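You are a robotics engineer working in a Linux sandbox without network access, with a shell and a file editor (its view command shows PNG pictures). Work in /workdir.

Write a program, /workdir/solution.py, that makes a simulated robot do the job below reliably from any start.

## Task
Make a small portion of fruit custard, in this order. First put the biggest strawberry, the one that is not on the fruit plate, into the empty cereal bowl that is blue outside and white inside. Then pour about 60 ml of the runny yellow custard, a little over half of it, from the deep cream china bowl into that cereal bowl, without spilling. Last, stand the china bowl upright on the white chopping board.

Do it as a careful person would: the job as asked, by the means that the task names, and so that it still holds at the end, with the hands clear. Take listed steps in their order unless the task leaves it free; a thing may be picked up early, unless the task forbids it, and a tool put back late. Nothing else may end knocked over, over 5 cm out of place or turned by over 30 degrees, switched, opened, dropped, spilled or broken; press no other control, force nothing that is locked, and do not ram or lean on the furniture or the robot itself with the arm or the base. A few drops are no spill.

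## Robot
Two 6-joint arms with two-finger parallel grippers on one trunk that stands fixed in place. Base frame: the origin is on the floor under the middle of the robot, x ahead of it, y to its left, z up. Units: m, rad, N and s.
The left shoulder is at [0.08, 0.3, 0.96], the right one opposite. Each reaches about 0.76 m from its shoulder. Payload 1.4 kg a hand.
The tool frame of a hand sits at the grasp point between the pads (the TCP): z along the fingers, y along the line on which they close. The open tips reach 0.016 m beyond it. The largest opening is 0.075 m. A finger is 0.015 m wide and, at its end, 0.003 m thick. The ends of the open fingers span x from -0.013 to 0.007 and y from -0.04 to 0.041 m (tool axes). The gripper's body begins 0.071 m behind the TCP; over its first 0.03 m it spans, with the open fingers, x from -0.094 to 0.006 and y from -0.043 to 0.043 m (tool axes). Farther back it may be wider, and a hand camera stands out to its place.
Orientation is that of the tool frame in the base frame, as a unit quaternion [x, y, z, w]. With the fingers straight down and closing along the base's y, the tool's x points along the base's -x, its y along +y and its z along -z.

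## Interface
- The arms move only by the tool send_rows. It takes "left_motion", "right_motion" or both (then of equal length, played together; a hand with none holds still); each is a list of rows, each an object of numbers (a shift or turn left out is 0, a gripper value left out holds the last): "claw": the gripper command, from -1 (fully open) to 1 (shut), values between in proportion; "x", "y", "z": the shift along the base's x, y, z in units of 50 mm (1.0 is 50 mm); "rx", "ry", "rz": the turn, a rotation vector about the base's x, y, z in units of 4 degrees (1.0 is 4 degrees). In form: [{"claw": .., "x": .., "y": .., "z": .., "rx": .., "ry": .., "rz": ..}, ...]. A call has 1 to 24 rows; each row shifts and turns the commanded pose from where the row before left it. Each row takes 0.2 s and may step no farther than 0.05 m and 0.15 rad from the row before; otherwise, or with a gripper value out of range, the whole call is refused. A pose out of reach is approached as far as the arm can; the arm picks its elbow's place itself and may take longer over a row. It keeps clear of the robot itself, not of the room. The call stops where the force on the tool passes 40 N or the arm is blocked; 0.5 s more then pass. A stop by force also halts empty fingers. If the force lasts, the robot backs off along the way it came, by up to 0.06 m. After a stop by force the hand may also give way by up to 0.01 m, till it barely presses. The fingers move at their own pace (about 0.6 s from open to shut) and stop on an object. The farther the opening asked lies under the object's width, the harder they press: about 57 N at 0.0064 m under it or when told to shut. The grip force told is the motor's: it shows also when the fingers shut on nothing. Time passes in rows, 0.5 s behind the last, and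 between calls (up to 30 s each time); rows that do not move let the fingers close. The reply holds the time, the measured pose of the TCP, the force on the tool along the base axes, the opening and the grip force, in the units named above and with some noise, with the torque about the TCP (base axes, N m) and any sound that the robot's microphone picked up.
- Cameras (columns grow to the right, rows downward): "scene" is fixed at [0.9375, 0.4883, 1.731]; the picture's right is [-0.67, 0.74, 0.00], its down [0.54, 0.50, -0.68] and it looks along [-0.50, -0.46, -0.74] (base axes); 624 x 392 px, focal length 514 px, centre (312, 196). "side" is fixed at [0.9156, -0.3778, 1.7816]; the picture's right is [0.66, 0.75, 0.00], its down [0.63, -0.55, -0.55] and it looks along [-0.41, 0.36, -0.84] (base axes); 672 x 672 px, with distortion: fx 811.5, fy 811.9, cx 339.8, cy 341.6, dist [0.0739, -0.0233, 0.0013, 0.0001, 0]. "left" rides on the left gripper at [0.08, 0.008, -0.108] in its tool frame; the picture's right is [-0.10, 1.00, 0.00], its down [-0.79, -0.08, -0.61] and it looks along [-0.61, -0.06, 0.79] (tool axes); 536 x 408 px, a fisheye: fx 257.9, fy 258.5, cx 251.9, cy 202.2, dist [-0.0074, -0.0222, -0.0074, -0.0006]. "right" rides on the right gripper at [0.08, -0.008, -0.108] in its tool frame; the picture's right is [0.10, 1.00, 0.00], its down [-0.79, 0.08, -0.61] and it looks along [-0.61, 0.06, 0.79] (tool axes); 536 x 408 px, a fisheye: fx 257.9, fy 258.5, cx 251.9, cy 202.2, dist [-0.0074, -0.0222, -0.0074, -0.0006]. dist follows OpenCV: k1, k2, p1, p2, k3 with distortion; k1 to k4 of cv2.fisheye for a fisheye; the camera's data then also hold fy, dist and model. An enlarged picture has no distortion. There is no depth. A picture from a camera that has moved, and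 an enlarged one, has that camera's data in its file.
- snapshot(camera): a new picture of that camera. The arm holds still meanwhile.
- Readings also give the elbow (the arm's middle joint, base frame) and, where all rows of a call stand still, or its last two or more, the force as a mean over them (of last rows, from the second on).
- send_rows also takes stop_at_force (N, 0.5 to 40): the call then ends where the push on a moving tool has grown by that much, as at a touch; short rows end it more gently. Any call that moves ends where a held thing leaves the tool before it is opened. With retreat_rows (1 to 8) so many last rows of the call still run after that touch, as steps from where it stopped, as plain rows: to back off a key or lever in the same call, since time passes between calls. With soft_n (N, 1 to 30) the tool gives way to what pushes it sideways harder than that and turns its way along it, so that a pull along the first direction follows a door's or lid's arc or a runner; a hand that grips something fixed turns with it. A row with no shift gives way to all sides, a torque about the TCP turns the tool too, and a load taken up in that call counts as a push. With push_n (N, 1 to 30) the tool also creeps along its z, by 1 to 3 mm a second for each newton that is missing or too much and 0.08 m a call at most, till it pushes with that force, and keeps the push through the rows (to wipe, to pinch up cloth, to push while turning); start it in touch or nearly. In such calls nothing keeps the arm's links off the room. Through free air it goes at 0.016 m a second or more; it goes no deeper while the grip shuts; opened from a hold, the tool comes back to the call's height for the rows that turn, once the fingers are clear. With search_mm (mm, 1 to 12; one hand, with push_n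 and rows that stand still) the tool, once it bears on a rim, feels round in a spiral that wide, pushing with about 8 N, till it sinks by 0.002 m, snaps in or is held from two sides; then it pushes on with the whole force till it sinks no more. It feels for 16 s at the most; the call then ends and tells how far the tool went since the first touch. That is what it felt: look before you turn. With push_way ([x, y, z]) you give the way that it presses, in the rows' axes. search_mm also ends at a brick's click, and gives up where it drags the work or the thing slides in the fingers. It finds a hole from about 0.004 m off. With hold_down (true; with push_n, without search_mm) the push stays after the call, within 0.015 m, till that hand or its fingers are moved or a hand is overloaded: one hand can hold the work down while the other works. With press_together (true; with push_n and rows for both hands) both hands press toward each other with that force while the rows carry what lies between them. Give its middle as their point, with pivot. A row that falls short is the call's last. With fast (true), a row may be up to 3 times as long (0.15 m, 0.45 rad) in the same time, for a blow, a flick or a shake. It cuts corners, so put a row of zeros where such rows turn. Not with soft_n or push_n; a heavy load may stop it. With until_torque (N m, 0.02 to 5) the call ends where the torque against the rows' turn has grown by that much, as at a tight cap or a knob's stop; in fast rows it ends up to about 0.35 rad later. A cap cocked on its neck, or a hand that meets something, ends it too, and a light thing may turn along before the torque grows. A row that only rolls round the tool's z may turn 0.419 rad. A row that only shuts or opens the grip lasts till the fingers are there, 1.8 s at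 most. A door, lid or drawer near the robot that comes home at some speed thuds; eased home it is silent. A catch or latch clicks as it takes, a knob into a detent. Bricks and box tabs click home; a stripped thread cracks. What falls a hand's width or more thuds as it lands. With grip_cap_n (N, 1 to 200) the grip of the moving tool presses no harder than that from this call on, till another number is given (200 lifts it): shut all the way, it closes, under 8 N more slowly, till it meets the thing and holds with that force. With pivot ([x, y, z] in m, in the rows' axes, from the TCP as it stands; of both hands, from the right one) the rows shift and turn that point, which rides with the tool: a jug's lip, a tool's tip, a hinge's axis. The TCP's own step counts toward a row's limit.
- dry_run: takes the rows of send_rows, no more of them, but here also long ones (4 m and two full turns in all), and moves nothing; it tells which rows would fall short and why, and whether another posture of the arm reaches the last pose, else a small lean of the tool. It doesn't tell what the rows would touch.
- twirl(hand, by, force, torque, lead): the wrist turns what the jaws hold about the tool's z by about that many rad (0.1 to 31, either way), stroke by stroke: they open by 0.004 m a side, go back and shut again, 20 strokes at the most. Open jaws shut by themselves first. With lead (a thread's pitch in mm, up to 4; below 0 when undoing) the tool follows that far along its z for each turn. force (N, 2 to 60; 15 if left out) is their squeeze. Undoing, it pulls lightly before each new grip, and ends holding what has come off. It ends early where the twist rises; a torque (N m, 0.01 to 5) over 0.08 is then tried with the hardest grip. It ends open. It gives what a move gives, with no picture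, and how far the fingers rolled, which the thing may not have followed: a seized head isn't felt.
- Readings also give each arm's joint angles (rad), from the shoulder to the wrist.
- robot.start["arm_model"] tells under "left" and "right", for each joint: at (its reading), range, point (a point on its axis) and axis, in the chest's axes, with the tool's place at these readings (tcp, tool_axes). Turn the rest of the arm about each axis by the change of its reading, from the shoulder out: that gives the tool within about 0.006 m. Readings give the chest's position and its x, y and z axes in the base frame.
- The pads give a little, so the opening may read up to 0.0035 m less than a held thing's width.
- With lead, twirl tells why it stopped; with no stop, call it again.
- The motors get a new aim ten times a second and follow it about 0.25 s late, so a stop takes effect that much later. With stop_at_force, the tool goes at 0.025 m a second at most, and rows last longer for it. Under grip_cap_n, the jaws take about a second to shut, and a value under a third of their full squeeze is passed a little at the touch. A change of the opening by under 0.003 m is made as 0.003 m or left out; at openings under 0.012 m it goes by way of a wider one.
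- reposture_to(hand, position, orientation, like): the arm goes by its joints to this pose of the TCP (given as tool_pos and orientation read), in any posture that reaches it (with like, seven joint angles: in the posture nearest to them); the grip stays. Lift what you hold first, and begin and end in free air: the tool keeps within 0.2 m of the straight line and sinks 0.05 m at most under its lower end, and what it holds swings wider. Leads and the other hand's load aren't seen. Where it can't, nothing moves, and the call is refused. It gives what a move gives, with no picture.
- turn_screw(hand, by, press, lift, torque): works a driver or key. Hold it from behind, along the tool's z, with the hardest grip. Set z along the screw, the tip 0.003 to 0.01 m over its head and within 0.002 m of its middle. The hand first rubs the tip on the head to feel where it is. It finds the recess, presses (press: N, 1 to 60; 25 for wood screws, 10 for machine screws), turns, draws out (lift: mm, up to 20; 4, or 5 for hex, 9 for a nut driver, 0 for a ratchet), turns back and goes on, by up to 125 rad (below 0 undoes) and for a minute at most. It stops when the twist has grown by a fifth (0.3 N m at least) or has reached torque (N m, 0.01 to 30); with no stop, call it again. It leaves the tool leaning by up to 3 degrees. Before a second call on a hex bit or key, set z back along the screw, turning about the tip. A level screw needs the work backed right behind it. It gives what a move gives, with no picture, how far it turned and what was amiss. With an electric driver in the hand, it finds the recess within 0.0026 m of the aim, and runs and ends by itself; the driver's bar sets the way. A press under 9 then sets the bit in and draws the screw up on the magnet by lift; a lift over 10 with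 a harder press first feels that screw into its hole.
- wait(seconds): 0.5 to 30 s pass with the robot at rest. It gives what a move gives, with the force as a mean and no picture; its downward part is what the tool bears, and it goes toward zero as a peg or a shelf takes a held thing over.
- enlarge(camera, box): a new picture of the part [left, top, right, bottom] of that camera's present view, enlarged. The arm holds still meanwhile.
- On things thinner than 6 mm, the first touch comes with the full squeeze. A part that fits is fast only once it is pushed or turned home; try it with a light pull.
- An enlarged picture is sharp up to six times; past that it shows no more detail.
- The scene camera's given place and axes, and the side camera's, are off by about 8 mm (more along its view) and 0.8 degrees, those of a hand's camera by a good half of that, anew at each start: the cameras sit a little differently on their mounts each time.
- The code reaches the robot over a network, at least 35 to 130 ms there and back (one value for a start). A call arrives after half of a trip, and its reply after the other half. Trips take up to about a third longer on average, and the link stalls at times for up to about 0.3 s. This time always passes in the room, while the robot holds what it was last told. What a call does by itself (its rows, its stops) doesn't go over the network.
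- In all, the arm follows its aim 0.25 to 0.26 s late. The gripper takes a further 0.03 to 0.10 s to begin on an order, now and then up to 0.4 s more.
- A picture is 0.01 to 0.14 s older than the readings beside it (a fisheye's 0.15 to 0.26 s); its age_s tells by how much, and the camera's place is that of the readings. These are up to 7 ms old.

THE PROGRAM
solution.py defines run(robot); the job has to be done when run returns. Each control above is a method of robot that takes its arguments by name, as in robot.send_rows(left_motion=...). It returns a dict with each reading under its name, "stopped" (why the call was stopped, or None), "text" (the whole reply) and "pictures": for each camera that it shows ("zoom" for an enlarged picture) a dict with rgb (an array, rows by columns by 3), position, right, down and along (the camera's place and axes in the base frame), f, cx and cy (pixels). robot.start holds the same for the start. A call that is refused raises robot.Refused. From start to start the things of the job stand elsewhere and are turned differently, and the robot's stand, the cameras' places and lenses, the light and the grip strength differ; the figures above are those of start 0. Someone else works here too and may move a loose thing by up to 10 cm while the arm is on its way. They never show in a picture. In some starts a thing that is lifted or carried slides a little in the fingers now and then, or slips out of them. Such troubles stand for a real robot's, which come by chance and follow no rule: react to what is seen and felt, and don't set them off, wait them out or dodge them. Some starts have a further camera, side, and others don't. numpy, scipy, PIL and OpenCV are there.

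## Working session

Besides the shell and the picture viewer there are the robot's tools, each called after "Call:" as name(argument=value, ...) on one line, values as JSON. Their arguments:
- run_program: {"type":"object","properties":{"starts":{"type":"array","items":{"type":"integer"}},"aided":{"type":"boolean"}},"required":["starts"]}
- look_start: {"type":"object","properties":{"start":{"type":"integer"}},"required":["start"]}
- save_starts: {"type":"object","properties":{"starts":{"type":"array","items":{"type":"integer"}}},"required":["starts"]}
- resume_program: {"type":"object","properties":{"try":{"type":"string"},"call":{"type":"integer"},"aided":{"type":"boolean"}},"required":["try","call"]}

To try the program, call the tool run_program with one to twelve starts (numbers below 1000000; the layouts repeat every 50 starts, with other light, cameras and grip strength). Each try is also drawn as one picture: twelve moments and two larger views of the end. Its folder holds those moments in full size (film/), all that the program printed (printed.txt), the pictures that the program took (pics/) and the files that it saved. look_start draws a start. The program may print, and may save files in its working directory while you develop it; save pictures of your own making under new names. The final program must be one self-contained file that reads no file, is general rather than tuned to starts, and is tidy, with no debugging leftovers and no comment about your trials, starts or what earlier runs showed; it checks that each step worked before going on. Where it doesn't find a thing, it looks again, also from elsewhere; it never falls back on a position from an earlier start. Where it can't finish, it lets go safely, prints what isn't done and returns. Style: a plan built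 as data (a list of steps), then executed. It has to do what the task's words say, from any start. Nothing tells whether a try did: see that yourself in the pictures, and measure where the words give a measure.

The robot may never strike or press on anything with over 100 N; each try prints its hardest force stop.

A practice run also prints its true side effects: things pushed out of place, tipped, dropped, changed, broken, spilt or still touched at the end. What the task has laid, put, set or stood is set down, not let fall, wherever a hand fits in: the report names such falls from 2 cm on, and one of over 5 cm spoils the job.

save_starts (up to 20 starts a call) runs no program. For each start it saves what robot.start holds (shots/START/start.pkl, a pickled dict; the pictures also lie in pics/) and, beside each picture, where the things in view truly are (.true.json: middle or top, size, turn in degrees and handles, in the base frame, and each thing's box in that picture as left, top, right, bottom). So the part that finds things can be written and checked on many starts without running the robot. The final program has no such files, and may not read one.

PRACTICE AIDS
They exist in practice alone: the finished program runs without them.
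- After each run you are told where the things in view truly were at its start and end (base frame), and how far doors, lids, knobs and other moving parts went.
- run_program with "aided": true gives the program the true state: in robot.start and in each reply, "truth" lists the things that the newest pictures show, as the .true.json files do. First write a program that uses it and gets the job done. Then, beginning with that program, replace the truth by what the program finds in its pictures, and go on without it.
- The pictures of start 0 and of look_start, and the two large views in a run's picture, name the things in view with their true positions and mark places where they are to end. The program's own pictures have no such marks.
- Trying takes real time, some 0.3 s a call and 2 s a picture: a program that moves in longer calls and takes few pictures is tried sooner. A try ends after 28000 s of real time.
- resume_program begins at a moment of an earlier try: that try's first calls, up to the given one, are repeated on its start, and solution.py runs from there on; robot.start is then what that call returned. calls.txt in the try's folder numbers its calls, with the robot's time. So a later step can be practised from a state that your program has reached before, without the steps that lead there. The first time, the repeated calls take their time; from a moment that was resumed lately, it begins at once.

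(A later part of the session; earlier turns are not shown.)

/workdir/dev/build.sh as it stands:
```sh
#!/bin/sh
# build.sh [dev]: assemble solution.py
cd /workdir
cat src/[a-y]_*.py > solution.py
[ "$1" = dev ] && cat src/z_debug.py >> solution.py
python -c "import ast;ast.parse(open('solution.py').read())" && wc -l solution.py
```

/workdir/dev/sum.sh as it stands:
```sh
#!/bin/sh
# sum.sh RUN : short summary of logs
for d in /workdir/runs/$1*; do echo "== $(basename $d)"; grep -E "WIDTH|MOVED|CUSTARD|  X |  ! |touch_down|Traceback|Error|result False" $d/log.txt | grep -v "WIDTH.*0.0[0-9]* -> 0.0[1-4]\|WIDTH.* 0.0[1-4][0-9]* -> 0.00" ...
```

```bash
cd /workdir; sed -n 1,290p src/e_job.py
```

```text
# ---------------------------------------------------------------- the job

BERRY, CEREAL_BOWL, CHINA_BOWL, BOARD = "strawberry", "cereal bowl", "china bowl", "chopping board"
FINDERS = {BERRY: find_berry, CEREAL_BOWL: find_cereal, CHINA_BOWL: find_china, BOARD: find_board}
HEIGHTS = {BERRY: BERRY_Z, CEREAL_BOWL: CEREAL_Z, CHINA_BOWL: CHINA_Z, BOARD: BOARD_Z}
SHAPES = {BERRY: BERRY_LUMP, CEREAL_BOWL: CEREAL, CHINA_BOWL: CHINA}
HELD_WIDTHS = {BERRY: (0.024, 0.046), CEREAL_BOWL: (0.002, 0.016), CHINA_BOWL: (0.002, 0.014)}
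BERRY_GRIP_N = 4.0
RIM_GRIP_N = 60.0
MOST_REGRIPS = 3

# At TYPICAL_TILT the china bowl keeps TYPICAL_ML; more tilt lets out ML_PER_TILT.
TYPICAL_TILT, TYPICAL_ML = 36 * DEG, 60.0
ML_PER_TILT = 3.5 / DEG
MOST_TILT = 56 * DEG
AFTERFLOW_ML = 2.5
NEAR_ENOUGH_ML = 4.5


def on_level(view, place, height):
    """Where the line of sight to place is at that height."""
    return view.position + (place - view.position) * (height - view.position[2]) / (place[2] - view.position[2])


class Job:
    """What is known about the kitchen, and the actions and checks that the plan is made of."""

    def __init__(self, robot):
        self.robot = robot
        readings = dict(robot.start)
        self.left, self.right = (Hand(robot, side, readings) for side in ("left", "right"))
        self.hand = self.right
        self.camera_shifts = {name: np.zeros(3) for name in robot.start["pictures"] if name not in ("left", "right")}
        self.seen = {}
        self.watched = None
        self.taken_from = None
        self.drawn_to = None
        self.grip = None
        self.first_width = self.last_width = None
        self.loose = False
        self.regrips = 0
        self.pour = None
        self.tilt = 0.0
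        self.filling = None
        self.custard = FILLING_ML

    # Looking about

    def fixed_views(self):
        views = []
        for name, shift in self.camera_shifts.items():
            views.append(View(self.robot.snapshot(camera=name)["pictures"][name]))
            views[-1].position += shift
        return views

    def outlooks(self):
        """Ever more thorough looks: as things are, with the free hands out of the way, and through those hands."""
        yield self.fixed_views()
        free = [hand for hand in (self.left, self.right) if not hand.holds]
        self.watched = None
        for hand in free:
            hand.withdraw(aside=0.7)
        yield self.fixed_views()
        for hand in free:
            for place in ([0.55, 0.0, COUNTER_Z], [0.55, 0.27 * hand.outward, COUNTER_Z]):
                hand.swing(viewing_posture(hand, np.array(place)))
                view = hand.look()
                hand.withdraw()
                yield [view]

    def find(self, name, view, near=None):
        return find_china(view, near, self.custard) if name == CHINA_BOWL else FINDERS[name](view, near)

    def standing(self, name, view, place):
        """Where a thing that the view shows at place is, given that it stands on the counter or on the board."""
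        place = on_level(view, place, HEIGHTS[name])
        if name != BOARD and BOARD in self.seen and board_margin(self.seen[BOARD], place) > 0:
            return on_level(view, place, HEIGHTS[name] + BOARD_Z - COUNTER_Z)
        return place

    def note(self, name, views):
        """Note where the views show a thing, if they do."""
        finds = [seen._replace(place=self.standing(name, view, seen.place))
                 for view in views if (seen := self.find(name, view))]
        if finds:
            best = max(finds, key=lambda seen: seen.support)
            agreeing = [seen.place for seen in finds if flat_distance(seen.place, best.place) < 0.05]
            self.seen[name] = best._replace(place=at_height(np.mean(agreeing, axis=0), best.place[2]))
        return bool(finds)

    def locate(self, *names):
        for views in self.outlooks():
            names = [name for name in names if not self.note(name, views)]
            if not names:
                return
        raise Trouble(f"the {names[0]} is nowhere to be seen")

    def align_cameras(self):
        """Shift the fixed cameras so that they show the cereal bowl where the right hand has measured it."""
        self.right.withdraw()
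        known = self.seen[CEREAL_BOWL].place
        for shift, view in zip(self.camera_shifts.values(), self.fixed_views()):
            seen = find_cereal(view, known)
            if seen and flat_distance(shown := on_level(view, seen.place, known[2]), known) < 0.04:
                shift += known - shown

    def obstacles(self, *names):
        return [board_obstacle(self.seen[name]) if name == BOARD else bowl_obstacle(SHAPES[name], self.seen[name].place)
                for name in names]

    def look_at(self, hand, name):
        """Measure a thing against a hand; gives how far it is from where it was thought to be."""
        before = self.seen[name].place
        seen = self.find(name, hand.look(), before)
        if seen is None:
            return None
        self.seen[name] = Seen(hand.level_by(seen, before[2]), UP, seen.support)
        return flat_distance(self.seen[name].place, before)

    def watch(self, place):
        if self.watched is None or flat_distance(place, self.watched) > 0.035:
            self.left.rise()
            self.left.shut(10)
            self.left.swing(viewing_posture(self.left, place))
            self.watched = place

    def watch_cereal(self):
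        """A close view of the cereal bowl from the left hand, with the bowl as that view shows it."""
        for _ in range(4):
            self.watch(self.seen[CEREAL_BOWL].place)
            if self.look_at(self.left, CEREAL_BOWL) is None:
                self.locate(CEREAL_BOWL)
            elif flat_distance(self.seen[CEREAL_BOWL].place, self.watched) <= 0.035:
                place = self.seen[CEREAL_BOWL].place
                view = self.left.look_closely(place + circle(16) * 0.09)
                cereal = fit_cereal(view, Seen(place, UP, 0), (0.005, 0.003, 0.002, 0.001))
                if cereal.support > 0.55:
                    return view, cereal
        raise Trouble("the left hand gets no view of the cereal bowl")

    def survey(self):
        self.locate(BOARD, BERRY, CEREAL_BOWL, CHINA_BOWL)

    def has_seen_all(self):
        return len(self.seen) == len(FINDERS)

    # Taking and letting go

    def close_in(self, name, plan, waypoints):
        """Bring the working hand to the pose that plan gives for a thing, looking again from each waypoint."""
        hand, stage = self.hand, 0
        position, axes = plan(self.seen[name].place)
        hand.rise()
        hand.travel(waypoints(position)[0], axes)
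        for _ in range(8):
            hand.settle(waypoints(position)[stage], axes, tolerance=0.004)
            moved = self.look_at(hand, name)
            if moved is None or moved > (0.012 if stage else 0.02):
                if stage:
                    hand.glide(waypoints(position)[0])
                elif moved is None:
                    self.locate(name)
                stage = 0
                position, axes = plan(self.seen[name].place)
                hand.travel(waypoints(position)[0], axes)
                continue
            position, axes = plan(self.seen[name].place)
            stage += 1
            if stage == len(waypoints(position)):
                hand.settle(waypoints(position)[-1], axes, tolerance=0.003)
                hand.come_down(position, axes)
                return position, axes
        raise Trouble(f"the {name} does not stay where it is seen")

    def still_holds(self, name):
        low, high = HELD_WIDTHS[name]
        if self.hand.holds == name and not low < self.hand.reading("width") < high:
            self.hand.holds = None
        return self.hand.holds == name

    def must_hold(self, name):
        if not self.still_holds(name):
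            raise Trouble(f"the {name} is not in the fingers")

    def take_hold(self, name, force):
        self.taken_from = self.seen[name].place
        self.hand.shut(force)
        self.hand.holds = name
        self.must_hold(name)

    def pinch_rim(self, name, pinches, obstacles, draw=0.0):
        hand = self.hand
        hand.open(RIM_OPENING)
        self.close_in(name, lambda place: rim_grip_pose(hand, place, pinches, obstacles, draw),
                      lambda at: [over(hand, at, height) for height in RIM_HOVERS])
        self.take_hold(name, RIM_GRIP_N)

    def let_go(self):
        hand = self.hand
        position, axes = hand.position, hand.axes
        hand.open(min(hand.reading("width") + 0.03, FULL_OPENING))
        hand.settle(over(hand, position, 0.04), axes, step=0.006, tolerance=0.008)
        hand.glide(over(hand, position, 0.085))

    # The strawberry

    def cereal_beyond_reach(self):
        return flat_distance(self.seen[CEREAL_BOWL].place, SHOULDERS[1]) - EASY_REACH

    def draw_cereal_nearer(self):
        """Where the cereal bowl stands at the end of the arm's reach, draw it a little nearer by its rim."""
        hand, place = self.hand, self.seen[CEREAL_BOWL].place
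        already_drawn = self.drawn_to is not None and flat_distance(place, self.drawn_to) < 0.045
        if hand.holds or already_drawn or self.cereal_beyond_reach() < 0:
            return
        self.pinch_rim(CEREAL_BOWL, cereal_pinches(hand), self.obstacles(BERRY, CHINA_BOWL), MOST_DRAW)
        way = heading(hand.arm.bearing(self.taken_from))
        draw = -min(self.cereal_beyond_reach() + 0.02, MOST_DRAW) * way
        goal, self.drawn_to = hand.position + draw, self.taken_from + draw
        self.seen[CEREAL_BOWL] = Seen(self.drawn_to, UP, 1.0)
        for _ in range(3):
            if (hand.position - goal) @ way > 0.003:
                hand.glide(at_height(goal, hand.position[2]), step=0.004)
        self.let_go()

    def take_berry(self):
        if self.still_holds(BERRY):
            return
        hand = self.hand
        if self.taken_from is not None:
            hand.withdraw()
            self.locate(BERRY, CEREAL_BOWL, CHINA_BOWL)
        obstacles = self.obstacles(CEREAL_BOWL, CHINA_BOWL)
        hand.open()
        position, _ = self.close_in(BERRY, lambda place: berry_grip_pose(hand, place, obstacles),
                                    lambda at: [at + UP * BERRY_HOVER, at + UP * 0.04])
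        self.take_hold(BERRY, BERRY_GRIP_N)
        hand.glide(position + UP * BERRY_HOVER, step=0.012)
        self.must_hold(BERRY)

    def lay_berry(self):
        hand = self.hand

        def plan(place):
            return berry_release_pose(hand, place, self.obstacles(CEREAL_BOWL, CHINA_BOWL))

        def waypoints(at):
            return [over(hand, at, CEREAL_Z + 0.065 - at[2])]

        position, axes = self.close_in(CEREAL_BOWL, plan, waypoints)
        self.must_hold(BERRY)
        hand.open(min(hand.reading("width") + 0.014, BERRY_OPENING + 0.004))
        hand.glide(position + UP * 0.012)
        hand.glide(waypoints(position)[0], axes, step=0.012)

    def berry_is_in(self):
        if self.still_holds(BERRY):
            return False
        self.hand.withdraw()
        return berry_in(*self.watch_cereal())

    # Carrying the china bowl

    def held_china(self):
        return Seen(self.hand.position + self.hand.axes @ self.grip.place, self.hand.axes @ self.grip.axis, 1.0)

    def has_slid(self):
        """The fingers close a little whenever the china bowl's wall slides between them."""
        self.must_hold(CHINA_BOWL)
        return abs(self.hand.reading("width") - self.last_width) > 0.00025

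    def take_china(self):
        if self.still_holds(CHINA_BOWL):
            return
        hand = self.hand
        hand.withdraw()
        self.locate(CHINA_BOWL)
        self.pinch_rim(CHINA_BOWL, [china_pinch(hand)], self.obstacles(CEREAL_BOWL, BOARD))
        self.grip, self.tilt, self.loose = china_pinch(hand), 0.0, False
        self.first_width = self.last_width = hand.reading("width")
        position, axes = hand.position, hand.axes
        self.lift_china()
        hand.settle(over(hand, position, CARRY_Z - self.taken_from[2]), axes, tolerance=0.005)
        self.must_hold(CHINA_BOWL)

    def lift_china(self):
        """Raise the bowl bit by bit, which keeps the soft joints from dragging it as they take up its weight."""
        hand = self.hand
```

```bash
cd /workdir; sed -n 290,540p src/e_job.py; cat src/z_debug.py
```

```text
        hand = self.hand
        position, axes = hand.position, hand.axes
        for _ in range(10):
            hand.glide(at_height(position, hand.position[2] + 0.012), axes, step=0.004)
            if hand.reading("width") > self.first_width + 0.0012:
                break
            if hand.position[2] > position[2] + 0.012:
                return
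        hand.settle(position, axes, step=0.004, tolerance=0.004)
        self.let_go()
        raise Trouble("the grip on the china bowl gives way")

    def set_china_down(self, rims, worth):
        """Carry the china bowl over the other things to the best of these places, and lower it till it stands."""
        hand = self.hand
        position, axes = standing_pose(hand, self.grip, rims, worth, self.obstacles(CEREAL_BOWL, BOARD))
        hand.settle(over(hand, position, CARRY_Z - rims[0, 2]), axes, step=0.014, turn=0.04, tolerance=0.008)
        self.must_hold(CHINA_BOWL)
        hand.glide(over(hand, position, 0.04), axes, step=0.008)
        hand.settle(position + UP * LANDING, axes, step=0.005, tolerance=0.004)
        hand.touch_down(position[2])
        self.seen[CHINA_BOWL] = Seen(at_height(self.held_china().place, rims[0, 2]), UP, 1.0)
        self.let_go()

    def put_china_back(self):
        self.level_china()
        self.set_china_down(self.taken_from[None], np.zeros(1))

    def put_loose_china_back(self):
        """A bowl that has slid far in the fingers is put down, to be taken anew."""
        if self.loose and self.still_holds(CHINA_BOWL):
            self.regrips += 1
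            self.put_china_back()

    # The custard

    def watch_china(self):
        """A close view of the held china bowl from the left hand, with the bowl as that view shows it."""
        place = self.held_china().place
        view = self.left.look_closely(place + circle(16) * 0.085)
        china = self.find(CHINA_BOWL, view, place)
        if china is None:
            raise Trouble("the left hand does not see the china bowl")
        return view, china

    def aim(self):
        """Bring the upright china bowl to its pouring place, by what the left hand sees of both bowls."""
        hand = self.hand
        self.watch_cereal()
        for _ in range(6):
            cereal = self.seen[CEREAL_BOWL].place
            try:
                self.pour = pour_plan(hand, self.grip, cereal)
            except OutOfReach:
                self.loose = True
                raise
            hand.settle(*pouring(hand, self.grip, self.pour, 0.0), step=0.012, turn=0.04, tolerance=0.003)
            self.must_hold(CHINA_BOWL)
            self.watch_cereal()
            held, china = self.held_china(), self.watch_china()[1]
            miss = china.place - held.place - (self.seen[CEREAL_BOWL].place - cereal)
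            offset = at_height(held.place - china.place, 0)
            self.left.shift = self.left.shift + offset
            self.seen[CEREAL_BOWL] = Seen(self.seen[CEREAL_BOWL].place + offset, UP, 1.0)
            self.grip = hand.grip_on(china._replace(place=china.place + offset))
            self.last_width = hand.reading("width")
            self.loose = self.regrips < MOST_REGRIPS and (
                self.last_width < min(0.0054, self.first_width - 0.0008)
                or angle_between(self.grip.axis, china_pinch(hand).axis) > 14 * DEG)
            if self.loose or np.linalg.norm(miss) < 0.006 and angle_between(china.axis, UP) < 3 * DEG:
                return
        raise Trouble("the china bowl does not get over the cereal bowl")

    def tip(self, tilt, pace):
        """Tilt the china bowl about its lip by pace (rad) in a row, making up piece by piece for the arm's lag."""
        hand = self.hand
        for end in np.linspace(self.tilt, tilt, int(abs(tilt - self.tilt) / (5 * pace)) + 2)[1:]:
            if end > self.tilt and self.has_slid():
                return
            tilts = np.linspace(self.tilt, end, int(abs(end - self.tilt) / pace) + 2)
            positions, axes = pouring(hand, self.grip, self.pour, tilts)
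            self.tilt = end
            hand.follow(positions + np.outer(np.linspace(0, 0.7, len(tilts)), positions[0] - hand.position), axes)

    def level_china(self):
        if self.tilt:
            self.tip(0.0, 2.5 * DEG)

    def gauge(self):
        """Read how much the upright china bowl holds, once the custard lies still."""
        readings = []
        while len(readings) < 2 or abs(readings[-1] - readings[-2]) > 2:
            self.hand.wait(1.5)
            view, china = self.watch_china()
            readings.append(custard_in(view, CHINA, china, UP))
            if readings[-1] is None or len(readings) > 5:
                raise Trouble("the custard's level cannot be read")
        self.custard = np.mean(readings[-2:])
        self.filling = self.filling or self.custard

    def poured(self):
        return self.filling - self.custard if self.filling else 0.0

    def pour_once(self, tilt):
        """Tilt the china bowl that far till it stops running, and bring it upright again.

        Gives the tilt that was reached, or None where the bowl slid in the fingers.
        """
        hand = self.hand
        self.tip(20 * DEG, 2 * DEG)
        self.tip(tilt, 0.8 * DEG)
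        if not self.has_slid():
            hand.glide(*pouring(hand, self.grip, self.pour, tilt), step=0.003, turn=0.8 * DEG)
        for _ in range(3):
            if not self.has_slid():
                hand.wait(0.7)
        reached = angle_between(self.held_china().axis, UP)
        self.tip(max(self.tilt - 12 * DEG, 0), 2.5 * DEG)
        hand.wait(1.5)
        self.level_china()
        return None if self.has_slid() else reached

    def pour_portion(self):
        """Pour a little less than is missing and read the level, till it is near enough."""
        self.level_china()
        tilt = None
        for _ in range(8):
            self.aim()
            if self.filling or not self.loose:
                self.gauge()
            if self.poured() > PORTION_ML - NEAR_ENOUGH_ML:
                return
            if self.loose:
                raise Trouble("the china bowl has slid too far in the fingers")
            if tilt is None:
                tilt = TYPICAL_TILT + (TYPICAL_ML - self.custard) / ML_PER_TILT
            helping = PORTION_ML - self.poured() - AFTERFLOW_ML
            tilt = self.pour_once(min(tilt + helping / ML_PER_TILT, MOST_TILT))
        raise Trouble("the custard does not run out")

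    def portion_is_in(self):
        if self.poured() <= PORTION_ML - NEAR_ENOUGH_ML:
            return False
        view, cereal = self.watch_cereal()
        return custard_in(view, CEREAL, cereal, cereal.axis) is not None

    # The china bowl's last place

    def stand_china(self):
        """Stand the china bowl on the board; where that is out of reach, the left hand takes over on the counter."""
        if self.hand is self.right and self.still_holds(CHINA_BOWL):
            self.level_china()
            self.left.withdraw(aside=0.5)
            self.locate(BOARD)
            try:
                return self.set_china_down(*places_on(self.seen[BOARD]))
            except OutOfReach:
                self.set_china_down(*places_between(self.taken_from, self.seen[BOARD], self.seen[CEREAL_BOWL].place))
        if not self.still_holds(CHINA_BOWL):
            self.hand.withdraw(aside=0.5)
            self.locate(BOARD, CHINA_BOWL)
            self.hand = self.left if flat_distance(self.seen[CHINA_BOWL].place, SHOULDERS[0]) < 0.67 else self.right
            self.take_china()
        self.locate(BOARD)
        self.set_china_down(*places_on(self.seen[BOARD]))

    def china_is_on_board(self):
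        if self.still_holds(CHINA_BOWL):
            return False
        self.hand.withdraw(aside=0.5)
        for views in self.outlooks():
            margins = [board_margin(board, on_level(view, china.place, BOARD_Z + CHINA.height)) for view in views
                       if (china := self.find(CHINA_BOWL, view, self.seen[CHINA_BOWL].place))
                       and (board := find_board(view, self.seen[BOARD].place))]
            if margins:
                return np.mean(margins) > LEAST_MARGIN - 0.006
        return False

    # Ending

    def clear_hands(self):
        """Put back whatever is still held, and take both hands away from the counter."""
        hand = self.hand
        if self.still_holds(CHINA_BOWL):
            self.put_china_back()
        elif self.still_holds(BERRY):
            position, axes = berry_grip_pose(hand, self.taken_from, self.obstacles(CEREAL_BOWL, CHINA_BOWL))
            hand.rise()
            hand.travel(position + UP * BERRY_HOVER, axes)
            hand.come_down(position, axes)
        if hand.holds:
            self.let_go()
        for hand in (self.right, self.left):
            hand.withdraw()

    def hands_are_clear(self):
        return all(not hand.holds and np.abs(hand.posture - hand.rest).max() < 0.25 for hand in (self.left, self.right))


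# ---------------------------------------------------------------- the plan

Step = namedtuple("Step", "aim actions check tries")
PLAN = [
    Step("find the things", [Job.survey], Job.has_seen_all, tries=2),
    Step("put the strawberry into the cereal bowl",
         [Job.draw_cereal_nearer, Job.take_berry, Job.lay_berry, Job.align_cameras], Job.berry_is_in, tries=5),
    Step("pour 60 ml of custard into the cereal bowl",
         [Job.put_loose_china_back, Job.draw_cereal_nearer, Job.take_china, Job.pour_portion], Job.portion_is_in, tries=7),
    Step("stand the china bowl on the chopping board", [Job.stand_china], Job.china_is_on_board, tries=4),
]
ENDING = Step("clear the hands", [Job.clear_hands], Job.hands_are_clear, tries=3)


@contextmanager
def reporting_trouble(job, step):
    try:
        yield
    except (Trouble, job.robot.Refused) as trouble:
        print(f"Trouble while trying to {step.aim}: {trouble}.")


def carry_out(job, step):
    """Do a step till its check holds or its tries are used up."""
    for _ in range(step.tries):
        with reporting_trouble(job, step):
            for action in step.actions:
                action(job)
        with reporting_trouble(job, step):
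            if step.check(job):
                return True
    return False


def run(robot):
    job = Job(robot)
    undone = list(PLAN)
    while undone and carry_out(job, undone[0]):
        undone.pop(0)
    if not carry_out(job, ENDING):
        undone.append(ENDING)
    for step in undone:
        print(f"Not done: {step.aim}.")
    if not undone:
        print(f"Done, with about {job.poured():.0f} ml of custard poured.")


# ---------------------------------------------------------------- DEV ONLY
import pickle, time, traceback
np.set_printoptions(suppress=True, linewidth=200, precision=3)
_LOG = open('log.txt', 'w'); _REC = []; _S = {}
def _log(*a): print('%6.1f' % _S.get('t', 0), *a, file=_LOG, flush=True)
def _mm(v): return '[' + ' '.join('%.1f' % (1000 * x) for x in v) + ']'
def _truth(key):
    for t in _S.get('truth') or []:
        if key in t['name'] and 'centre' in t and 'size' in t: return np.array(t['centre']), t.get('tilt')
    return None, None
class _Spy:
    def __init__(s, r): s.r = r; s.start = r.start; s.Refused = r.Refused; s.n = 0; _S['truth'] = r.start.get('truth')
    def __getattr__(s, name):
        def call(**k):
            r = getattr(s.r, name)(**k); s.n += 1
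            _S['t'] = r.get('time_s', _S.get('t', 0)); _S['n'] = s.n
            if r.get('truth'): _S['truth'] = r['truth']
            _S['side'] = sd = 'left' if _S.get('job') and _S['job'].hand.side == 'left' else 'right'
            w = r.get(sd + '_width')
            if sd + '_tool_pos' in r: _S.setdefault('trail', []).append(np.array(r[sd + '_tool_pos']))
            if w is not None:
                if 0.00025 < abs(w - _S.get('w', w)) and max(w, _S['w']) < 0.045: _log('   WIDTH call', s.n, name, _S['w'], '->', w, r[sd + '_tool_pos'])
                _S['w'] = w
            for key in ('big straw', 'cereal bowl', 'china', 'board'):
                t = _truth(key)[0]; o = _S.setdefault('pos', {}).get(key)
                if t is not None:
                    if o is not None and np.linalg.norm(t - o) > 0.004 and not (key in ('big straw', 'china') and (w or _S.get('w', 1)) < 0.045 and max(t[2], o[2]) > 0.93): _log('   MOVED', key, _mm(t - o), 'call', s.n, name, 'hand', r.get(sd + '_tool_pos'))
                    _S['pos'][key] = t
            if name == 'send_rows':
                odd = [l for l in r['text'].split('\n') if not l.startswith(('time_s', 'left_', 'right_', 'chest', 'right joints allow', 'left joints allow'))]
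                if odd or r['stopped']: _log('   ! call', s.n, r['stopped'], odd)
            for cam, p in r.get('pictures', {}).items(): p['tag'] = '%03d_%s' % (s.n, k.get('camera'))
            return r
        return call
_vinit = View.__init__
def _vi(s, p): _vinit(s, p); s.pic = p
View.__init__ = _vi
def _wrapfind(name, key=None, dz=0):
    f = globals()[name]
    def g(view, *a, **k):
        _S['depth'] = _S.get('depth', 0) + 1
        r = f(view, *a, **k); _S['depth'] -= 1
        if _S['depth'] == 0:
            txt = r
            if isinstance(r, Seen):
                txt = '%s tilt %.1f sup %.2f' % (_mm(r.place), angle_between(r.axis, UP) / DEG, r.support); t, tl = _truth(key)
                if t is not None: txt += ' err %s truetilt %s' % (_mm(r.place - t - UP * dz), tl)
            _log('    ', name, view.pic.get('tag'), txt)
            pic = {k2: v for k2, v in view.pic.items() if k2 != 'rgb'}; pic.update(position=view.position, right=view.axes[:, 0], down=view.axes[:, 1], along=view.axes[:, 2])
            _S.setdefault('ims', {}).setdefault(pic.get('tag'), cv2.imencode('.png', view.pic['rgb'])[1])
            cl = lambda x: tuple(x) if isinstance(x, Seen) else ('CEREAL' if x is CEREAL else 'CHINA' if x is CHINA else x)
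            _REC.append(dict(f=name, pic=pic, args=[cl(x) for x in a], out=cl(r), truth=_truth(key) if key else None))
        return r
    globals()[name] = g
for _a in (('find_berry', 'big straw'), ('find_cereal', 'cereal bowl', 0.034), ('find_china', 'china', 0.025), ('find_board', 'board', 0.006), ('fit_china', 'china', 0.025), ('fit_cereal', 'cereal bowl', 0.034), ('custard_in',), ('berry_in',)): _wrapfind(*_a)
for _k, _f in list(FINDERS.items()): FINDERS[_k] = globals()[_f.__name__]
def _wrapm(cls, name, after):
    f = getattr(cls, name)
    def g(s, *a, **k):
        n = _S.get('n', 0); _S['n0'] = len(_S.setdefault('trail', []))
        try: r = f(s, *a, **k)
        except Exception as e: _log('  X', name, repr(e)); raise
        _log(' ', name, '(calls %d-%d)' % (n + 1, _S.get('n', 0)), after(s, r, *a)); return r
    setattr(cls, name, g); return g
def _tt(key): t, tl = _truth(key); return '' if t is None else ' TRUE %s %s tilt %s' % (key, _mm(t), tl)
_wrapm(Hand, 'settle', lambda s, r, p, A, *a: '%s to %s miss %s %s elbow %.2f' % (s.side, _mm(p), _mm(s.position - p), (rotvec(s.axes @ A.T) / DEG).round(1), s.posture[2]) + (' trail ' + ' '.join(_mm(q + s.shift - p) for q in _S['trail'][_S['n0']:-1]) if len(_S['trail']) - _S['n0'] > 2 else ''))
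_wrapm(Hand, 'come_down', lambda s, r, p, A: 'miss %s' % _mm(s.position - p))
_wrapm(Hand, 'swing', lambda s, r, q: '%s at %s dq %s' % (s.side, _mm(s.position), (s.posture - q).round(2)))
_wrapm(Hand, 'shut', lambda s, r, f: '%s at %s width %.4f force %.1f' % (s.side, _mm(s.position), s.reading('width'), s.reading('gripper_force')) + _tt('big straw') + _tt('china'))
_wrapm(Hand, 'touch_down', lambda s, r, h: 'z-h ' + ' '.join('%.0f' % (1000 * (q[2] + s.shift[2] - h)) for q in _S['trail'][_S['n0'] - 1:]) + _tt('china'))
_wrapm(Hand, 'level_by', lambda s, r, *a: '%s lean %s shift %s' % (s.side, (rotvec(s.lean) / DEG).round(1), _mm(s.shift)))
_open = Hand.open
def _op(s, *a): _log('  before open', _mm(s.position), 'w %.4f' % s.reading('width'), _tt('big straw'), _tt('china'), _tt('cereal bowl')); _open(s, *a)
Hand.open = _op
_wrapm(Job, 'tip', lambda s, r, t, p: 'to %.1f read %.1f' % (t / DEG, angle_between(s.held_china().axis, UP) / DEG) + _tt('china'))
_wrapm(Job, 'align_cameras', lambda s, r: ' '.join(k + _mm(v) for k, v in s.camera_shifts.items()))
_wrapm(Job, 'gauge', lambda s, r: 'CUSTARD %.1f POURED %.1f' % (s.custard, s.poured()))
_wrapm(Job, 'aim', lambda s, r: ('LOOSE ' if s.loose else '') + 'grip %s %s target %s yaw %.0f lip %.0f lean %s' % (_mm(s.grip.place), s.grip.axis, _mm(s.pour.target), (s.pour.yaw - s.right.arm.bearing(s.pour.target)) / DEG, s.pour.lip / DEG, (rotvec(s.right.lean) / DEG).round(1)) + _tt('cereal bowl'))
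def _wrapplan(name):
    f = globals()[name]
    def g(hand, *a):
        p, A = f(hand, *a); _log('   ', name, _mm(p), 'pitch %.0f roll %.0f' % (angle_between(A[:, 2], -UP) / DEG, np.arcsin(A[2, 1]) / DEG), 'rel', _mm(p - a[0]) if isinstance(a[0], np.ndarray) else ''); return p, A
    globals()[name] = g
for _a in ('berry_grip_pose', 'berry_release_pose', 'rim_grip_pose', 'standing_pose'): _wrapplan(_a)
_co = carry_out
def carry_out(job, step):
    _S['job'] = job
    _log('STEP', step.aim, 'call', _S.get('n', 0)); r = _co(job, step); _log('STEP result', r); return r
_run = run
def run(robot):
    t = time.process_time()
    try: _run(_Spy(robot))
    except Exception: _log(traceback.format_exc()); raise
    finally:
        _log('cpu %.0f' % (time.process_time() - t)); pickle.dump((_REC, _S.get('ims')), open('rec.pkl', 'wb'))
```

```bash
cd /workdir; sh dev/build.sh dev; ls runs | tail -8
```

```text
1521 solution.py
017_start8
017_start9
018_start9
019_start9
020_start2
020_start6
020_start8
020_start9
```

Call:
run_program(starts=[15,16,17,18,19,20,21,22], aided=true)

```text
start 15: the program ran to its end; ended at 195 s after 143 calls; force stops 0; side effects: none; picture: runs/021_start15/film.png
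truly, at the start (base frame, m): big strawberry middle [0.468, 0.062, 0.918], turned 60.0 degrees; cereal bowl middle [0.672, 0.03, 0.934], turned 171.0 degrees; deep china bowl middle [0.579, -0.267, 0.926], turned 157.0 degrees; chopping board top [0.58, 0.291, 0.912], turned 90.0 degrees; chopping board middle [0.58, 0.291, 0.906], turned 90.0 degrees; top counter drawer middle [0.682, -0.2, 0.771], slid to 0.0 (shut 0.0, open 0.475); spoon middle [0.732, -0.265, 0.909], turned 85.0 degrees; kitchen scale tare button middle [0.758, 0.339, 0.919], slid to -0.0 (shut 0.0, open 0.002); second counter drawer middle [0.682, -0.2, 0.629], slid to 0.0 (shut 0.0, open 0.475); baking cupboard door middle [0.484, 0.413, 0.506], turned to 0.0 degrees (shut 0.0, open 108.0)
truly, at the end (base frame, m): big strawberry middle [0.656, 0.028, 0.926], turned 44.0 degrees; cereal bowl middle [0.639, 0.017, 0.934], turned 169.0 degrees; deep china bowl middle [0.541, 0.198, 0.938], turned -159.0 degrees; chopping board top [0.58, 0.291, 0.912], turned 90.0 degrees; chopping board middle [0.58, 0.291, 0.906], turned 90.0 degrees; spoon middle [0.732, -0.265, 0.909], turned 85.0 degrees; kitchen scale tare button middle [0.758, 0.339, 0.919], slid to -0.0 (shut 0.0, open 0.002); top counter drawer middle [0.682, -0.2, 0.771], slid to 0.0 (shut 0.0, open 0.475)
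truly, parts that move: top counter drawer slides from 0 (shut) to 475 (open) mm: 0 at the start, 0 to 0 on the way, 0 at the end; kitchen scale tare button slides from 0 (shut) to 2 (open) mm: -0 at the start, -0 to -0 on the way, -0 at the end; second counter drawer slides from 0 (shut) to 475 (open) mm: 0 at the start, 0 to 0 on the way, 0 at the end; baking cupboard door turns from 0 (shut) to 108 (open) degrees: 0 at the start, 0 to 0 on the way, 0 at the end
Done, with about 63 ml of custard poured.

start 16: the program ran to its end; ended at 156 s after 118 calls; force stops 0; side effects: none; picture: runs/021_start16/film.png
truly, at the start (base frame, m): big strawberry middle [0.415, -0.019, 0.918], turned -65.0 degrees; cereal bowl middle [0.62, -0.051, 0.934], turned 88.0 degrees; deep china bowl middle [0.455, -0.283, 0.926], turned 52.0 degrees; chopping board top [0.497, 0.269, 0.912], turned -74.0 degrees; chopping board middle [0.497, 0.269, 0.906], turned -74.0 degrees; top counter drawer middle [0.632, -0.25, 0.771], slid to 0.0 (shut 0.0, open 0.475); spoon middle [0.682, -0.315, 0.909], turned 85.0 degrees; kitchen scale tare button middle [0.708, 0.289, 0.919], slid to -0.0 (shut 0.0, open 0.002); baking cupboard door middle [0.434, 0.363, 0.506], turned to 0.0 degrees (shut 0.0, open 108.0); second counter drawer middle [0.632, -0.25, 0.629], slid to 0.0 (shut 0.0, open 0.475)
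truly, at the end (base frame, m): big strawberry middle [0.61, -0.045, 0.925], turned -127.0 degrees; cereal bowl middle [0.62, -0.051, 0.934], turned 88.0 degrees; deep china bowl middle [0.503, 0.197, 0.938], turned 73.0 degrees; chopping board top [0.497, 0.269, 0.912], turned -74.0 degrees; chopping board middle [0.497, 0.269, 0.906], turned -74.0 degrees; spoon middle [0.682, -0.315, 0.909], turned 85.0 degrees; kitchen scale tare button middle [0.708, 0.289, 0.919], slid to -0.0 (shut 0.0, open 0.002)
truly, parts that move: top counter drawer slides from 0 (shut) to 475 (open) mm: 0 at the start, 0 to 0 on the way, 0 at the end; kitchen scale tare button slides from 0 (shut) to 2 (open) mm: -0 at the start, -0 to -0 on the way, -0 at the end; baking cupboard door turns from 0 (shut) to 108 (open) degrees: 0 at the start, 0 to 0 on the way, 0 at the end; second counter drawer slides from 0 (shut) to 475 (open) mm: 0 at the start, 0 to 0 on the way, 0 at the end
Done, with about 59 ml of custard poured.

start 17: the program ran to its end; ended at 187 s after 148 calls; force stops 0; side effects: none; picture: runs/021_start17/film.png
truly, at the start (base frame, m): big strawberry middle [0.461, -0.164, 0.918], turned -38.0 degrees; cereal bowl middle [0.611, -0.072, 0.934], turned 169.0 degrees; deep china bowl middle [0.578, -0.342, 0.926], turned -4.0 degrees; chopping board top [0.506, 0.129, 0.912], turned 180.0 degrees; chopping board middle [0.506, 0.129, 0.906], turned 180.0 degrees; top counter drawer middle [0.632, -0.25, 0.771], slid to 0.0 (shut 0.0, open 0.475); spoon middle [0.682, -0.315, 0.909], turned 85.0 degrees; kitchen scale tare button middle [0.708, 0.289, 0.919], slid to -0.0 (shut 0.0, open 0.002); baking cupboard door middle [0.434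, 0.363, 0.506], turned to 0.0 degrees (shut 0.0, open 108.0); second counter drawer middle [0.632, -0.25, 0.629], slid to 0.0 (shut 0.0, open 0.475)
truly, at the end (base frame, m): big strawberry middle [0.632, -0.063, 0.926], turned -30.0 degrees; cereal bowl middle [0.611, -0.072, 0.934], turned 169.0 degrees; deep china bowl middle [0.586, 0.12, 0.938], turned 43.0 degrees; chopping board top [0.506, 0.129, 0.912], turned 180.0 degrees; chopping board middle [0.506, 0.129, 0.906], turned 180.0 degrees; spoon middle [0.682, -0.315, 0.909], turned 85.0 degrees; top counter drawer middle [0.632, -0.25, 0.771], slid to 0.0 (shut 0.0, open 0.475)
truly, parts that move: top counter drawer slides from 0 (shut) to 475 (open) mm: 0 at the start, 0 to 0 on the way, 0 at the end; kitchen scale tare button slides from 0 (shut) to 2 (open) mm: -0 at the start, -0 to -0 on the way, -0 at the end; baking cupboard door turns from 0 (shut) to 108 (open) degrees: 0 at the start, 0 to 0 on the way, 0 at the end; second counter drawer slides from 0 (shut) to 475 (open) mm: 0 at the start, 0 to 0 on the way, 0 at the end
Done, with about 67 ml of custard poured.

start 18: the program ran to its end; ended at 258 s after 211 calls; force stops 0; side effects: none; picture: runs/021_start18/film.png
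truly, at the start (base frame, m): big strawberry middle [0.476, 0.074, 0.918], turned 84.0 degrees; cereal bowl middle [0.603, 0.003, 0.934], turned 100.0 degrees; deep china bowl middle [0.552, -0.269, 0.926], turned -26.0 degrees; chopping board top [0.569, 0.289, 0.912], turned 83.0 degrees; chopping board middle [0.569, 0.289, 0.906], turned 83.0 degrees; top counter drawer middle [0.682, -0.2, 0.771], slid to 0.0 (shut 0.0, open 0.475); spoon middle [0.732, -0.265, 0.909], turned 85.0 degrees; kitchen scale tare button middle [0.758, 0.339, 0.919], slid to -0.0 (shut 0.0, open 0.002); second counter drawer middle [0.682, -0.2, 0.629], slid to 0.0 (shut 0.0, open 0.475); baking cupboard door middle [0.484, 0.413, 0.506], turned to 0.0 degrees (shut 0.0, open 108.0)
truly, at the end (base frame, m): big strawberry middle [0.591, -0.01, 0.92], turned 151.0 degrees; cereal bowl middle [0.603, 0.003, 0.934], turned 100.0 degrees; deep china bowl middle [0.508, 0.197, 0.938], turned 1.0 degrees; chopping board top [0.569, 0.289, 0.912], turned 83.0 degrees; chopping board middle [0.569, 0.289, 0.906], turned 83.0 degrees; spoon middle [0.732, -0.265, 0.909], turned 85.0 degrees; kitchen scale tare button middle [0.758, 0.339, 0.919], slid to -0.0 (shut 0.0, open 0.002); top counter drawer middle [0.682, -0.2, 0.771], slid to 0.0 (shut 0.0, open 0.475)
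truly, parts that move: top counter drawer slides from 0 (shut) to 475 (open) mm: 0 at the start, 0 to 0 on the way, 0 at the end; kitchen scale tare button slides from 0 (shut) to 2 (open) mm: -0 at the start, -0 to -0 on the way, -0 at the end; second counter drawer slides from 0 (shut) to 475 (open) mm: 0 at the start, 0 to 0 on the way, 0 at the end; baking cupboard door turns from 0 (shut) to 108 (open) degrees: 0 at the start, 0 to 0 on the way, 0 at the end
Trouble while trying to put the strawberry into the cereal bowl: the right arm was stopped: stopped in row 5 (right hand): the held thing left the tool; the commanded pose is now the measured one.
Done, with about 69 ml of custard poured.

start 19: the program ran to its end; ended at 200 s after 156 calls; force stops 0; side effects: none; picture: runs/021_start19/film.png
truly, at the start (base frame, m): big strawberry middle [0.449, -0.061, 0.918], turned -171.0 degrees; cereal bowl middle [0.669, -0.08, 0.934], turned 84.0 degrees; deep china bowl middle [0.529, -0.371, 0.926], turned 52.0 degrees; chopping board top [0.554, 0.222, 0.912], turned -87.0 degrees; chopping board middle [0.554, 0.222, 0.906], turned -87.0 degrees; top counter drawer middle [0.632, -0.3, 0.771], slid to 0.0 (shut 0.0, open 0.475); spoon middle [0.682, -0.365, 0.909], turned 85.0 degrees; baking cupboard door middle [0.434, 0.313, 0.506], turned to 0.0 degrees (shut 0.0, open 108.0); kitchen scale tare button middle [0.708, 0.239, 0.919], slid to -0.0 (shut 0.0, open 0.002); second counter drawer middle [0.632, -0.3, 0.629], slid to 0.0 (shut 0.0, open 0.475)
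truly, at the end (base frame, m): big strawberry middle [0.688, -0.077, 0.926], turned 165.0 degrees; cereal bowl middle [0.669, -0.08, 0.934], turned 84.0 degrees; deep china bowl middle [0.548, 0.163, 0.938], turned 105.0 degrees; chopping board top [0.554, 0.222, 0.912], turned -87.0 degrees; chopping board middle [0.554, 0.222, 0.906], turned -87.0 degrees; spoon middle [0.682, -0.365, 0.909], turned 85.0 degrees; top counter drawer middle [0.632, -0.3, 0.771], slid to 0.0 (shut 0.0, open 0.475)
truly, parts that move: top counter drawer slides from 0 (shut) to 475 (open) mm: 0 at the start, 0 to 0 on the way, 0 at the end; baking cupboard door turns from 0 (shut) to 108 (open) degrees: 0 at the start, 0 to 0 on the way, 0 at the end; kitchen scale tare button slides from 0 (shut) to 2 (open) mm: -0 at the start, -0 to -0 on the way, -0 at the end; second counter drawer slides from 0 (shut) to 475 (open) mm: 0 at the start, 0 to 0 on the way, 0 at the end
Done, with about 62 ml of custard poured.

start 20: the program ran to its end; ended at 217 s after 173 calls; force stops 0; side effects: none; picture: runs/021_start20/film.png
truly, at the start (base frame, m): big strawberry middle [0.505, 0.008, 0.918], turned -151.0 degrees; cereal bowl middle [0.632, -0.066, 0.934], turned 84.0 degrees; deep china bowl middle [0.564, -0.283, 0.926], turned -168.0 degrees; chopping board top [0.556, 0.276, 0.912], turned -67.0 degrees; chopping board middle [0.556, 0.276, 0.906], turned -67.0 degrees; top counter drawer middle [0.682, -0.25, 0.771], slid to 0.0 (shut 0.0, open 0.475); spoon middle [0.732, -0.315, 0.909], turned 85.0 degrees; second counter drawer middle [0.682, -0.25, 0.629], slid to 0.0 (shut 0.0, open 0.475); baking cupboard door middle [0.484, 0.363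, 0.506], turned to 0.0 degrees (shut 0.0, open 108.0); glass sugar bowl middle [0.82, -0.188, 0.926], turned -90.0 degrees
truly, at the end (base frame, m): big strawberry middle [0.638, -0.065, 0.926], turned -167.0 degrees; cereal bowl middle [0.632, -0.066, 0.934], turned 84.0 degrees; deep china bowl middle [0.568, 0.167, 0.938], turned -138.0 degrees; chopping board top [0.556, 0.276, 0.912], turned -67.0 degrees; chopping board middle [0.556, 0.276, 0.906], turned -67.0 degrees; spoon middle [0.732, -0.315, 0.909], turned 85.0 degrees; top counter drawer middle [0.682, -0.25, 0.771], slid to 0.0 (shut 0.0, open 0.475)
truly, parts that move: top counter drawer slides from 0 (shut) to 475 (open) mm: 0 at the start, 0 to 0 on the way, 0 at the end; second counter drawer slides from 0 (shut) to 475 (open) mm: 0 at the start, 0 to 0 on the way, 0 at the end; baking cupboard door turns from 0 (shut) to 108 (open) degrees: 0 at the start, 0 to 0 on the way, 0 at the end; kitchen scale tare button slides from 0 (shut) to 2 (open) mm: -0 at the start, -0 to -0 on the way, -0 at the end
Done, with about 59 ml of custard poured.

start 21: the program ran to its end; ended at 164 s after 125 calls; force stops 0; side effects: none; picture: runs/021_start21/film.png
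truly, at the start (base frame, m): big strawberry middle [0.441, -0.138, 0.918], turned 132.0 degrees; cereal bowl middle [0.606, -0.074, 0.934], turned 6.0 degrees; deep china bowl middle [0.544, -0.301, 0.926], turned 51.0 degrees; chopping board top [0.491, 0.238, 0.912], turned -84.0 degrees; chopping board middle [0.491, 0.238, 0.906], turned -84.0 degrees; top counter drawer middle [0.632, -0.2, 0.771], slid to 0.0 (shut 0.0, open 0.475); spoon middle [0.682, -0.265, 0.909], turned 85.0 degrees; kitchen scale tare button middle [0.708, 0.339, 0.919], slid to -0.0 (shut 0.0, open 0.002); baking cupboard door middle [0.434, 0.413, 0.506], turned to 0.0 degrees (shut 0.0, open 108.0); second counter drawer middle [0.632, -0.2, 0.629], slid to 0.0 (shut 0.0, open 0.475)
truly, at the end (base frame, m): big strawberry middle [0.617, -0.059, 0.926], turned 129.0 degrees; cereal bowl middle [0.606, -0.074, 0.934], turned 6.0 degrees; deep china bowl middle [0.513, 0.19, 0.938], turned 83.0 degrees; chopping board top [0.491, 0.238, 0.912], turned -84.0 degrees; chopping board middle [0.491, 0.238, 0.906], turned -84.0 degrees; spoon middle [0.682, -0.265, 0.909], turned 85.0 degrees; kitchen scale tare button middle [0.708, 0.339, 0.919], slid to -0.0 (shut 0.0, open 0.002)
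truly, parts that move: top counter drawer slides from 0 (shut) to 475 (open) mm: 0 at the start, 0 to 0 on the way, 0 at the end; kitchen scale tare button slides from 0 (shut) to 2 (open) mm: -0 at the start, -0 to -0 on the way, -0 at the end; baking cupboard door turns from 0 (shut) to 108 (open) degrees: 0 at the start, 0 to 0 on the way, 0 at the end; second counter drawer slides from 0 (shut) to 475 (open) mm: 0 at the start, 0 to 0 on the way, 0 at the end
Done, with about 59 ml of custard poured.

start 22: the program ran to its end; ended at 228 s after 184 calls; force stops 0; side effects: none; picture: runs/021_start22/film.png
truly, at the start (base frame, m): big strawberry middle [0.431, -0.16, 0.918], turned -71.0 degrees; cereal bowl middle [0.592, -0.095, 0.934], turned -90.0 degrees; deep china bowl middle [0.508, -0.285, 0.926], turned -131.0 degrees; chopping board top [0.497, 0.149, 0.912], turned 93.0 degrees; chopping board middle [0.497, 0.149, 0.906], turned 93.0 degrees; top counter drawer middle [0.632, -0.25, 0.771], slid to 0.0 (shut 0.0, open 0.475); spoon middle [0.682, -0.315, 0.909], turned 85.0 degrees; kitchen scale tare button middle [0.708, 0.289, 0.919], slid to -0.0 (shut 0.0, open 0.002); baking cupboard door middle [0.434, 0.363, 0.506], turned to 0.0 degrees (shut 0.0, open 108.0); second counter drawer middle [0.632, -0.25, 0.629], slid to 0.0 (shut 0.0, open 0.475)
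truly, at the end (base frame, m): big strawberry middle [0.612, -0.082, 0.927], turned -69.0 degrees; cereal bowl middle [0.592, -0.095, 0.934], turned -90.0 degrees; deep china bowl middle [0.52, 0.094, 0.938], turned -91.0 degrees; chopping board top [0.497, 0.149, 0.912], turned 93.0 degrees; chopping board middle [0.497, 0.149, 0.906], turned 93.0 degrees; spoon middle [0.682, -0.315, 0.909], turned 85.0 degrees; top counter drawer middle [0.632, -0.25, 0.771], slid to 0.0 (shut 0.0, open 0.475)
truly, parts that move: top counter drawer slides from 0 (shut) to 475 (open) mm: 0 at the start, 0 to 0 on the way, 0 at the end; kitchen scale tare button slides from 0 (shut) to 2 (open) mm: -0 at the start, -0 to -0 on the way, -0 at the end; baking cupboard door turns from 0 (shut) to 108 (open) degrees: 0 at the start, 0 to 0 on the way, 0 at the end; second counter drawer slides from 0 (shut) to 475 (open) mm: 0 at the start, 0 to 0 on the way, 0 at the end
Done, with about 60 ml of custard poured.
```

```bash
cd /workdir/dev; sh sum.sh 021 150
```

```text
== 021_start15
 17.4 MOVED cereal bowl [0.0 5.0 3.0] call 14 send_rows hand [0.6633, -0.0355, 0.9727]
 20.0 WIDTH call 15 send_rows 0.0087 -> 0.0053 [0.6383, -0.0468, 0.9772]
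 20.0 MOVED cereal bowl [-26.0 -13.0 -2.0] call 15 send_rows hand [0.6383, -0.0468, 0.9772]
 21.2 MOVED cereal bowl [-8.0 -6.0 0.0] call 16 send_rows hand [0.63, -0.0531, 0.9774]
 47.5 MOVED big straw [3.0 -3.0 0.0] call 34 send_rows hand [0.4692, 0.068, 0.9294]
 62.6 MOVED big straw [2.0 1.0 -12.0] call 45 send_rows hand [0.6519, 0.0308, 0.9541]
 123.7 gauge CUSTARD 105.9 POURED 0.0
 159.0 gauge CUSTARD 42.4 POURED 63.5
 178.6 touch_down z-h 21 14 1 0 0 0 TRUE china [541.0 199.0 938.0] tilt 2
== 021_start16
 29.5 MOVED big straw [-40.0 -6.0 -15.0] call 21 send_rows hand [0.6417, -0.0458, 0.9382]
 64.8 MOVED china [8.0 -1.0 1.0] call 46 send_rows hand [0.4473, -0.3281, 0.9339]
 67.6 MOVED china [-7.0 0.0 1.0] call 48 send_rows hand [0.439, -0.3278, 0.9371]
 89.8 gauge CUSTARD 107.8 POURED 0.0
 109.5 WIDTH call 82 send_rows 0.0062 -> 0.0059 [0.6484, -0.1477, 1.0543]
 111.5 WIDTH call 83 wait 0.0059 -> 0.0062 [0.6485, -0.1478, 1.0543]
 112.9 WIDTH call 84 send_rows 0.0062 -> 0.0059 [0.6534, -0.1507, 1.0422]
 122.8 gauge CUSTARD 48.8 POURED 59.0
 143.0 touch_down z-h 16 16 4 1 1 -0 -0 TRUE china [503.0 196.0 938.0] tilt 2
== 021_start17
 36.5 MOVED big straw [8.0 3.0 -10.0] call 30 send_rows hand [0.6208, -0.0578, 0.952]
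 69.6 MOVED china [-4.0 1.0 1.0] call 53 send_rows hand [0.5485, -0.3833, 0.9504]
 72.3 MOVED china [-4.0 0.0 -1.0] call 55 send_rows hand [0.544, -0.3831, 0.9515]
 86.2 WIDTH call 64 send_rows 0.0074 -> 0.007 [0.6379, -0.1819, 1.0364]
 95.6 gauge CUSTARD 104.2 POURED 0.0
 106.5 WIDTH call 84 send_rows 0.007 -> 0.0066 [0.6446, -0.1512, 1.0719]
 120.2 gauge CUSTARD 67.2 POURED 37.1
 153.0 gauge CUSTARD 36.9 POURED 67.4
 163.1 WIDTH call 131 send_rows 0.0066 -> 0.0062 [0.5426, 0.0515, 1.0435]
 173.3 touch_down z-h 21 20 12 9 4 4 4 4 TRUE china [584.0 119.0 939.0] tilt 5
== 021_start18
 24.1 ! call 19 stopped in row 5 (right hand): the held thing left the tool; the commanded pose is now the measured one ['stopped in row 5 (right hand
 25.3 WIDTH call 20 send_rows 0.0122 -> 0.0 [0.4668, 0.0582, 1.0158]
 77.6 MOVED big straw [-32.0 -25.0 -24.0] call 57 send_rows hand [0.6276, 0.0093, 0.9428]
 103.7 MOVED china [-4.0 0.0 -1.0] call 82 send_rows hand [0.5289, -0.3115, 0.9289]
 126.1 gauge CUSTARD 110.8 POURED 0.0
 133.8 WIDTH call 108 send_rows 0.0068 -> 0.0059 [0.6471, -0.0883, 1.0375]
 152.7 gauge CUSTARD 106.6 POURED 4.2
 187.1 gauge CUSTARD 60.6 POURED 50.2
 223.4 gauge CUSTARD 41.5 POURED 69.3
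 233.1 WIDTH call 194 send_rows 0.0055 -> 0.0049 [0.4781, 0.1025, 1.0373]
 242.8 touch_down z-h 17 5 2 2 1 1 TRUE china [506.0 197.0 939.0] tilt 4
== 021_start19
 33.9 MOVED big straw [-4.0 -3.0 -8.0] call 26 send_rows hand [0.6909, -0.0758, 0.9348]
 71.2 MOVED china [-5.0 0.0 -1.0] call 53 send_rows hand [0.4984, -0.409, 0.9381]
 72.8 WIDTH call 54 send_rows 0.0076 -> 0.0072 [0.4979, -0.409, 0.9393]
 94.3 gauge CUSTARD 108.2 POURED 0.0
 127.8 gauge CUSTARD 57.3 POURED 50.9
 162.6 gauge CUSTARD 45.8 POURED 62.4
 185.9 touch_down z-h 15 12 8 3 -1 -0 -0 -0 TRUE china [547.0 161.0 939.0] tilt 3
== 021_start20
 23.0 MOVED big straw [-3.0 4.0 0.0] call 19 send_rows hand [0.499, 0.0299, 0.9338]
 37.8 MOVED big straw [0.0 1.0 -9.0] call 30 send_rows hand [0.6405, -0.0526, 0.9577]
 76.8 MOVED china [-5.0 0.0 1.0] call 59 send_rows hand [0.5361, -0.3306, 0.9642]
 98.9 gauge CUSTARD 111.2 POURED 0.0
 108.5 WIDTH call 86 send_rows 0.0067 -> 0.0061 [0.6643, -0.149, 1.0776]
 124.7 gauge CUSTARD 94.7 POURED 16.5
 132.7 WIDTH call 109 send_rows 0.0061 -> 0.0058 [0.6626, -0.1531, 1.077]
 146.3 gauge CUSTARD 93.9 POURED 17.2
 180.0 gauge CUSTARD 52.2 POURED 59.0
 195.0 WIDTH call 158 send_rows 0.0056 -> 0.0051 [0.5636, 0.1296, 0.9918]
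 201.2 touch_down z-h 18 8 2 1 1 5 TRUE china [566.0 167.0 943.0] tilt 4
== 021_start21
 32.4 MOVED big straw [-3.0 6.0 -9.0] call 24 send_rows hand [0.6226, -0.0765, 0.9248]
 71.4 MOVED china [-5.0 0.0 0.0] call 52 send_rows hand [0.5251, -0.3439, 0.9254]
 93.0 gauge CUSTARD 104.8 POURED 0.0
 126.2 gauge CUSTARD 45.5 POURED 59.2
 141.0 WIDTH call 108 send_rows 0.0068 -> 0.0065 [0.5198, 0.1261, 0.9597]
 149.7 touch_down z-h 19 21 16 12 8 4 -1 -2 -2 -2 TRUE china [511.0 187.0 940.0] tilt 6
== 021_start22
 32.8 MOVED big straw [3.0 5.0 -10.0] call 24 send_rows hand [0.5986, -0.0924, 0.9382]
 69.2 MOVED china [-4.0 -1.0 1.0] call 52 send_rows hand [0.4898, -0.3283, 0.9314]
 70.6 MOVED china [-4.0 0.0 -1.0] call 53 send_rows hand [0.4849, -0.3283, 0.9324]
 92.0 gauge CUSTARD 110.5 POURED 0.0
 102.8 WIDTH call 81 send_rows 0.007 -> 0.0067 [0.6307, -0.1809, 1.0497]
 119.7 gauge CUSTARD 88.6 POURED 21.9
 153.3 gauge CUSTARD 58.7 POURED 51.8
 188.6 gauge CUSTARD 50.4 POURED 60.2
 214.0 touch_down z-h 19 20 13 10 5 1 -3 -4 -4 -4 TRUE china [519.0 94.0 938.0] tilt 2
```

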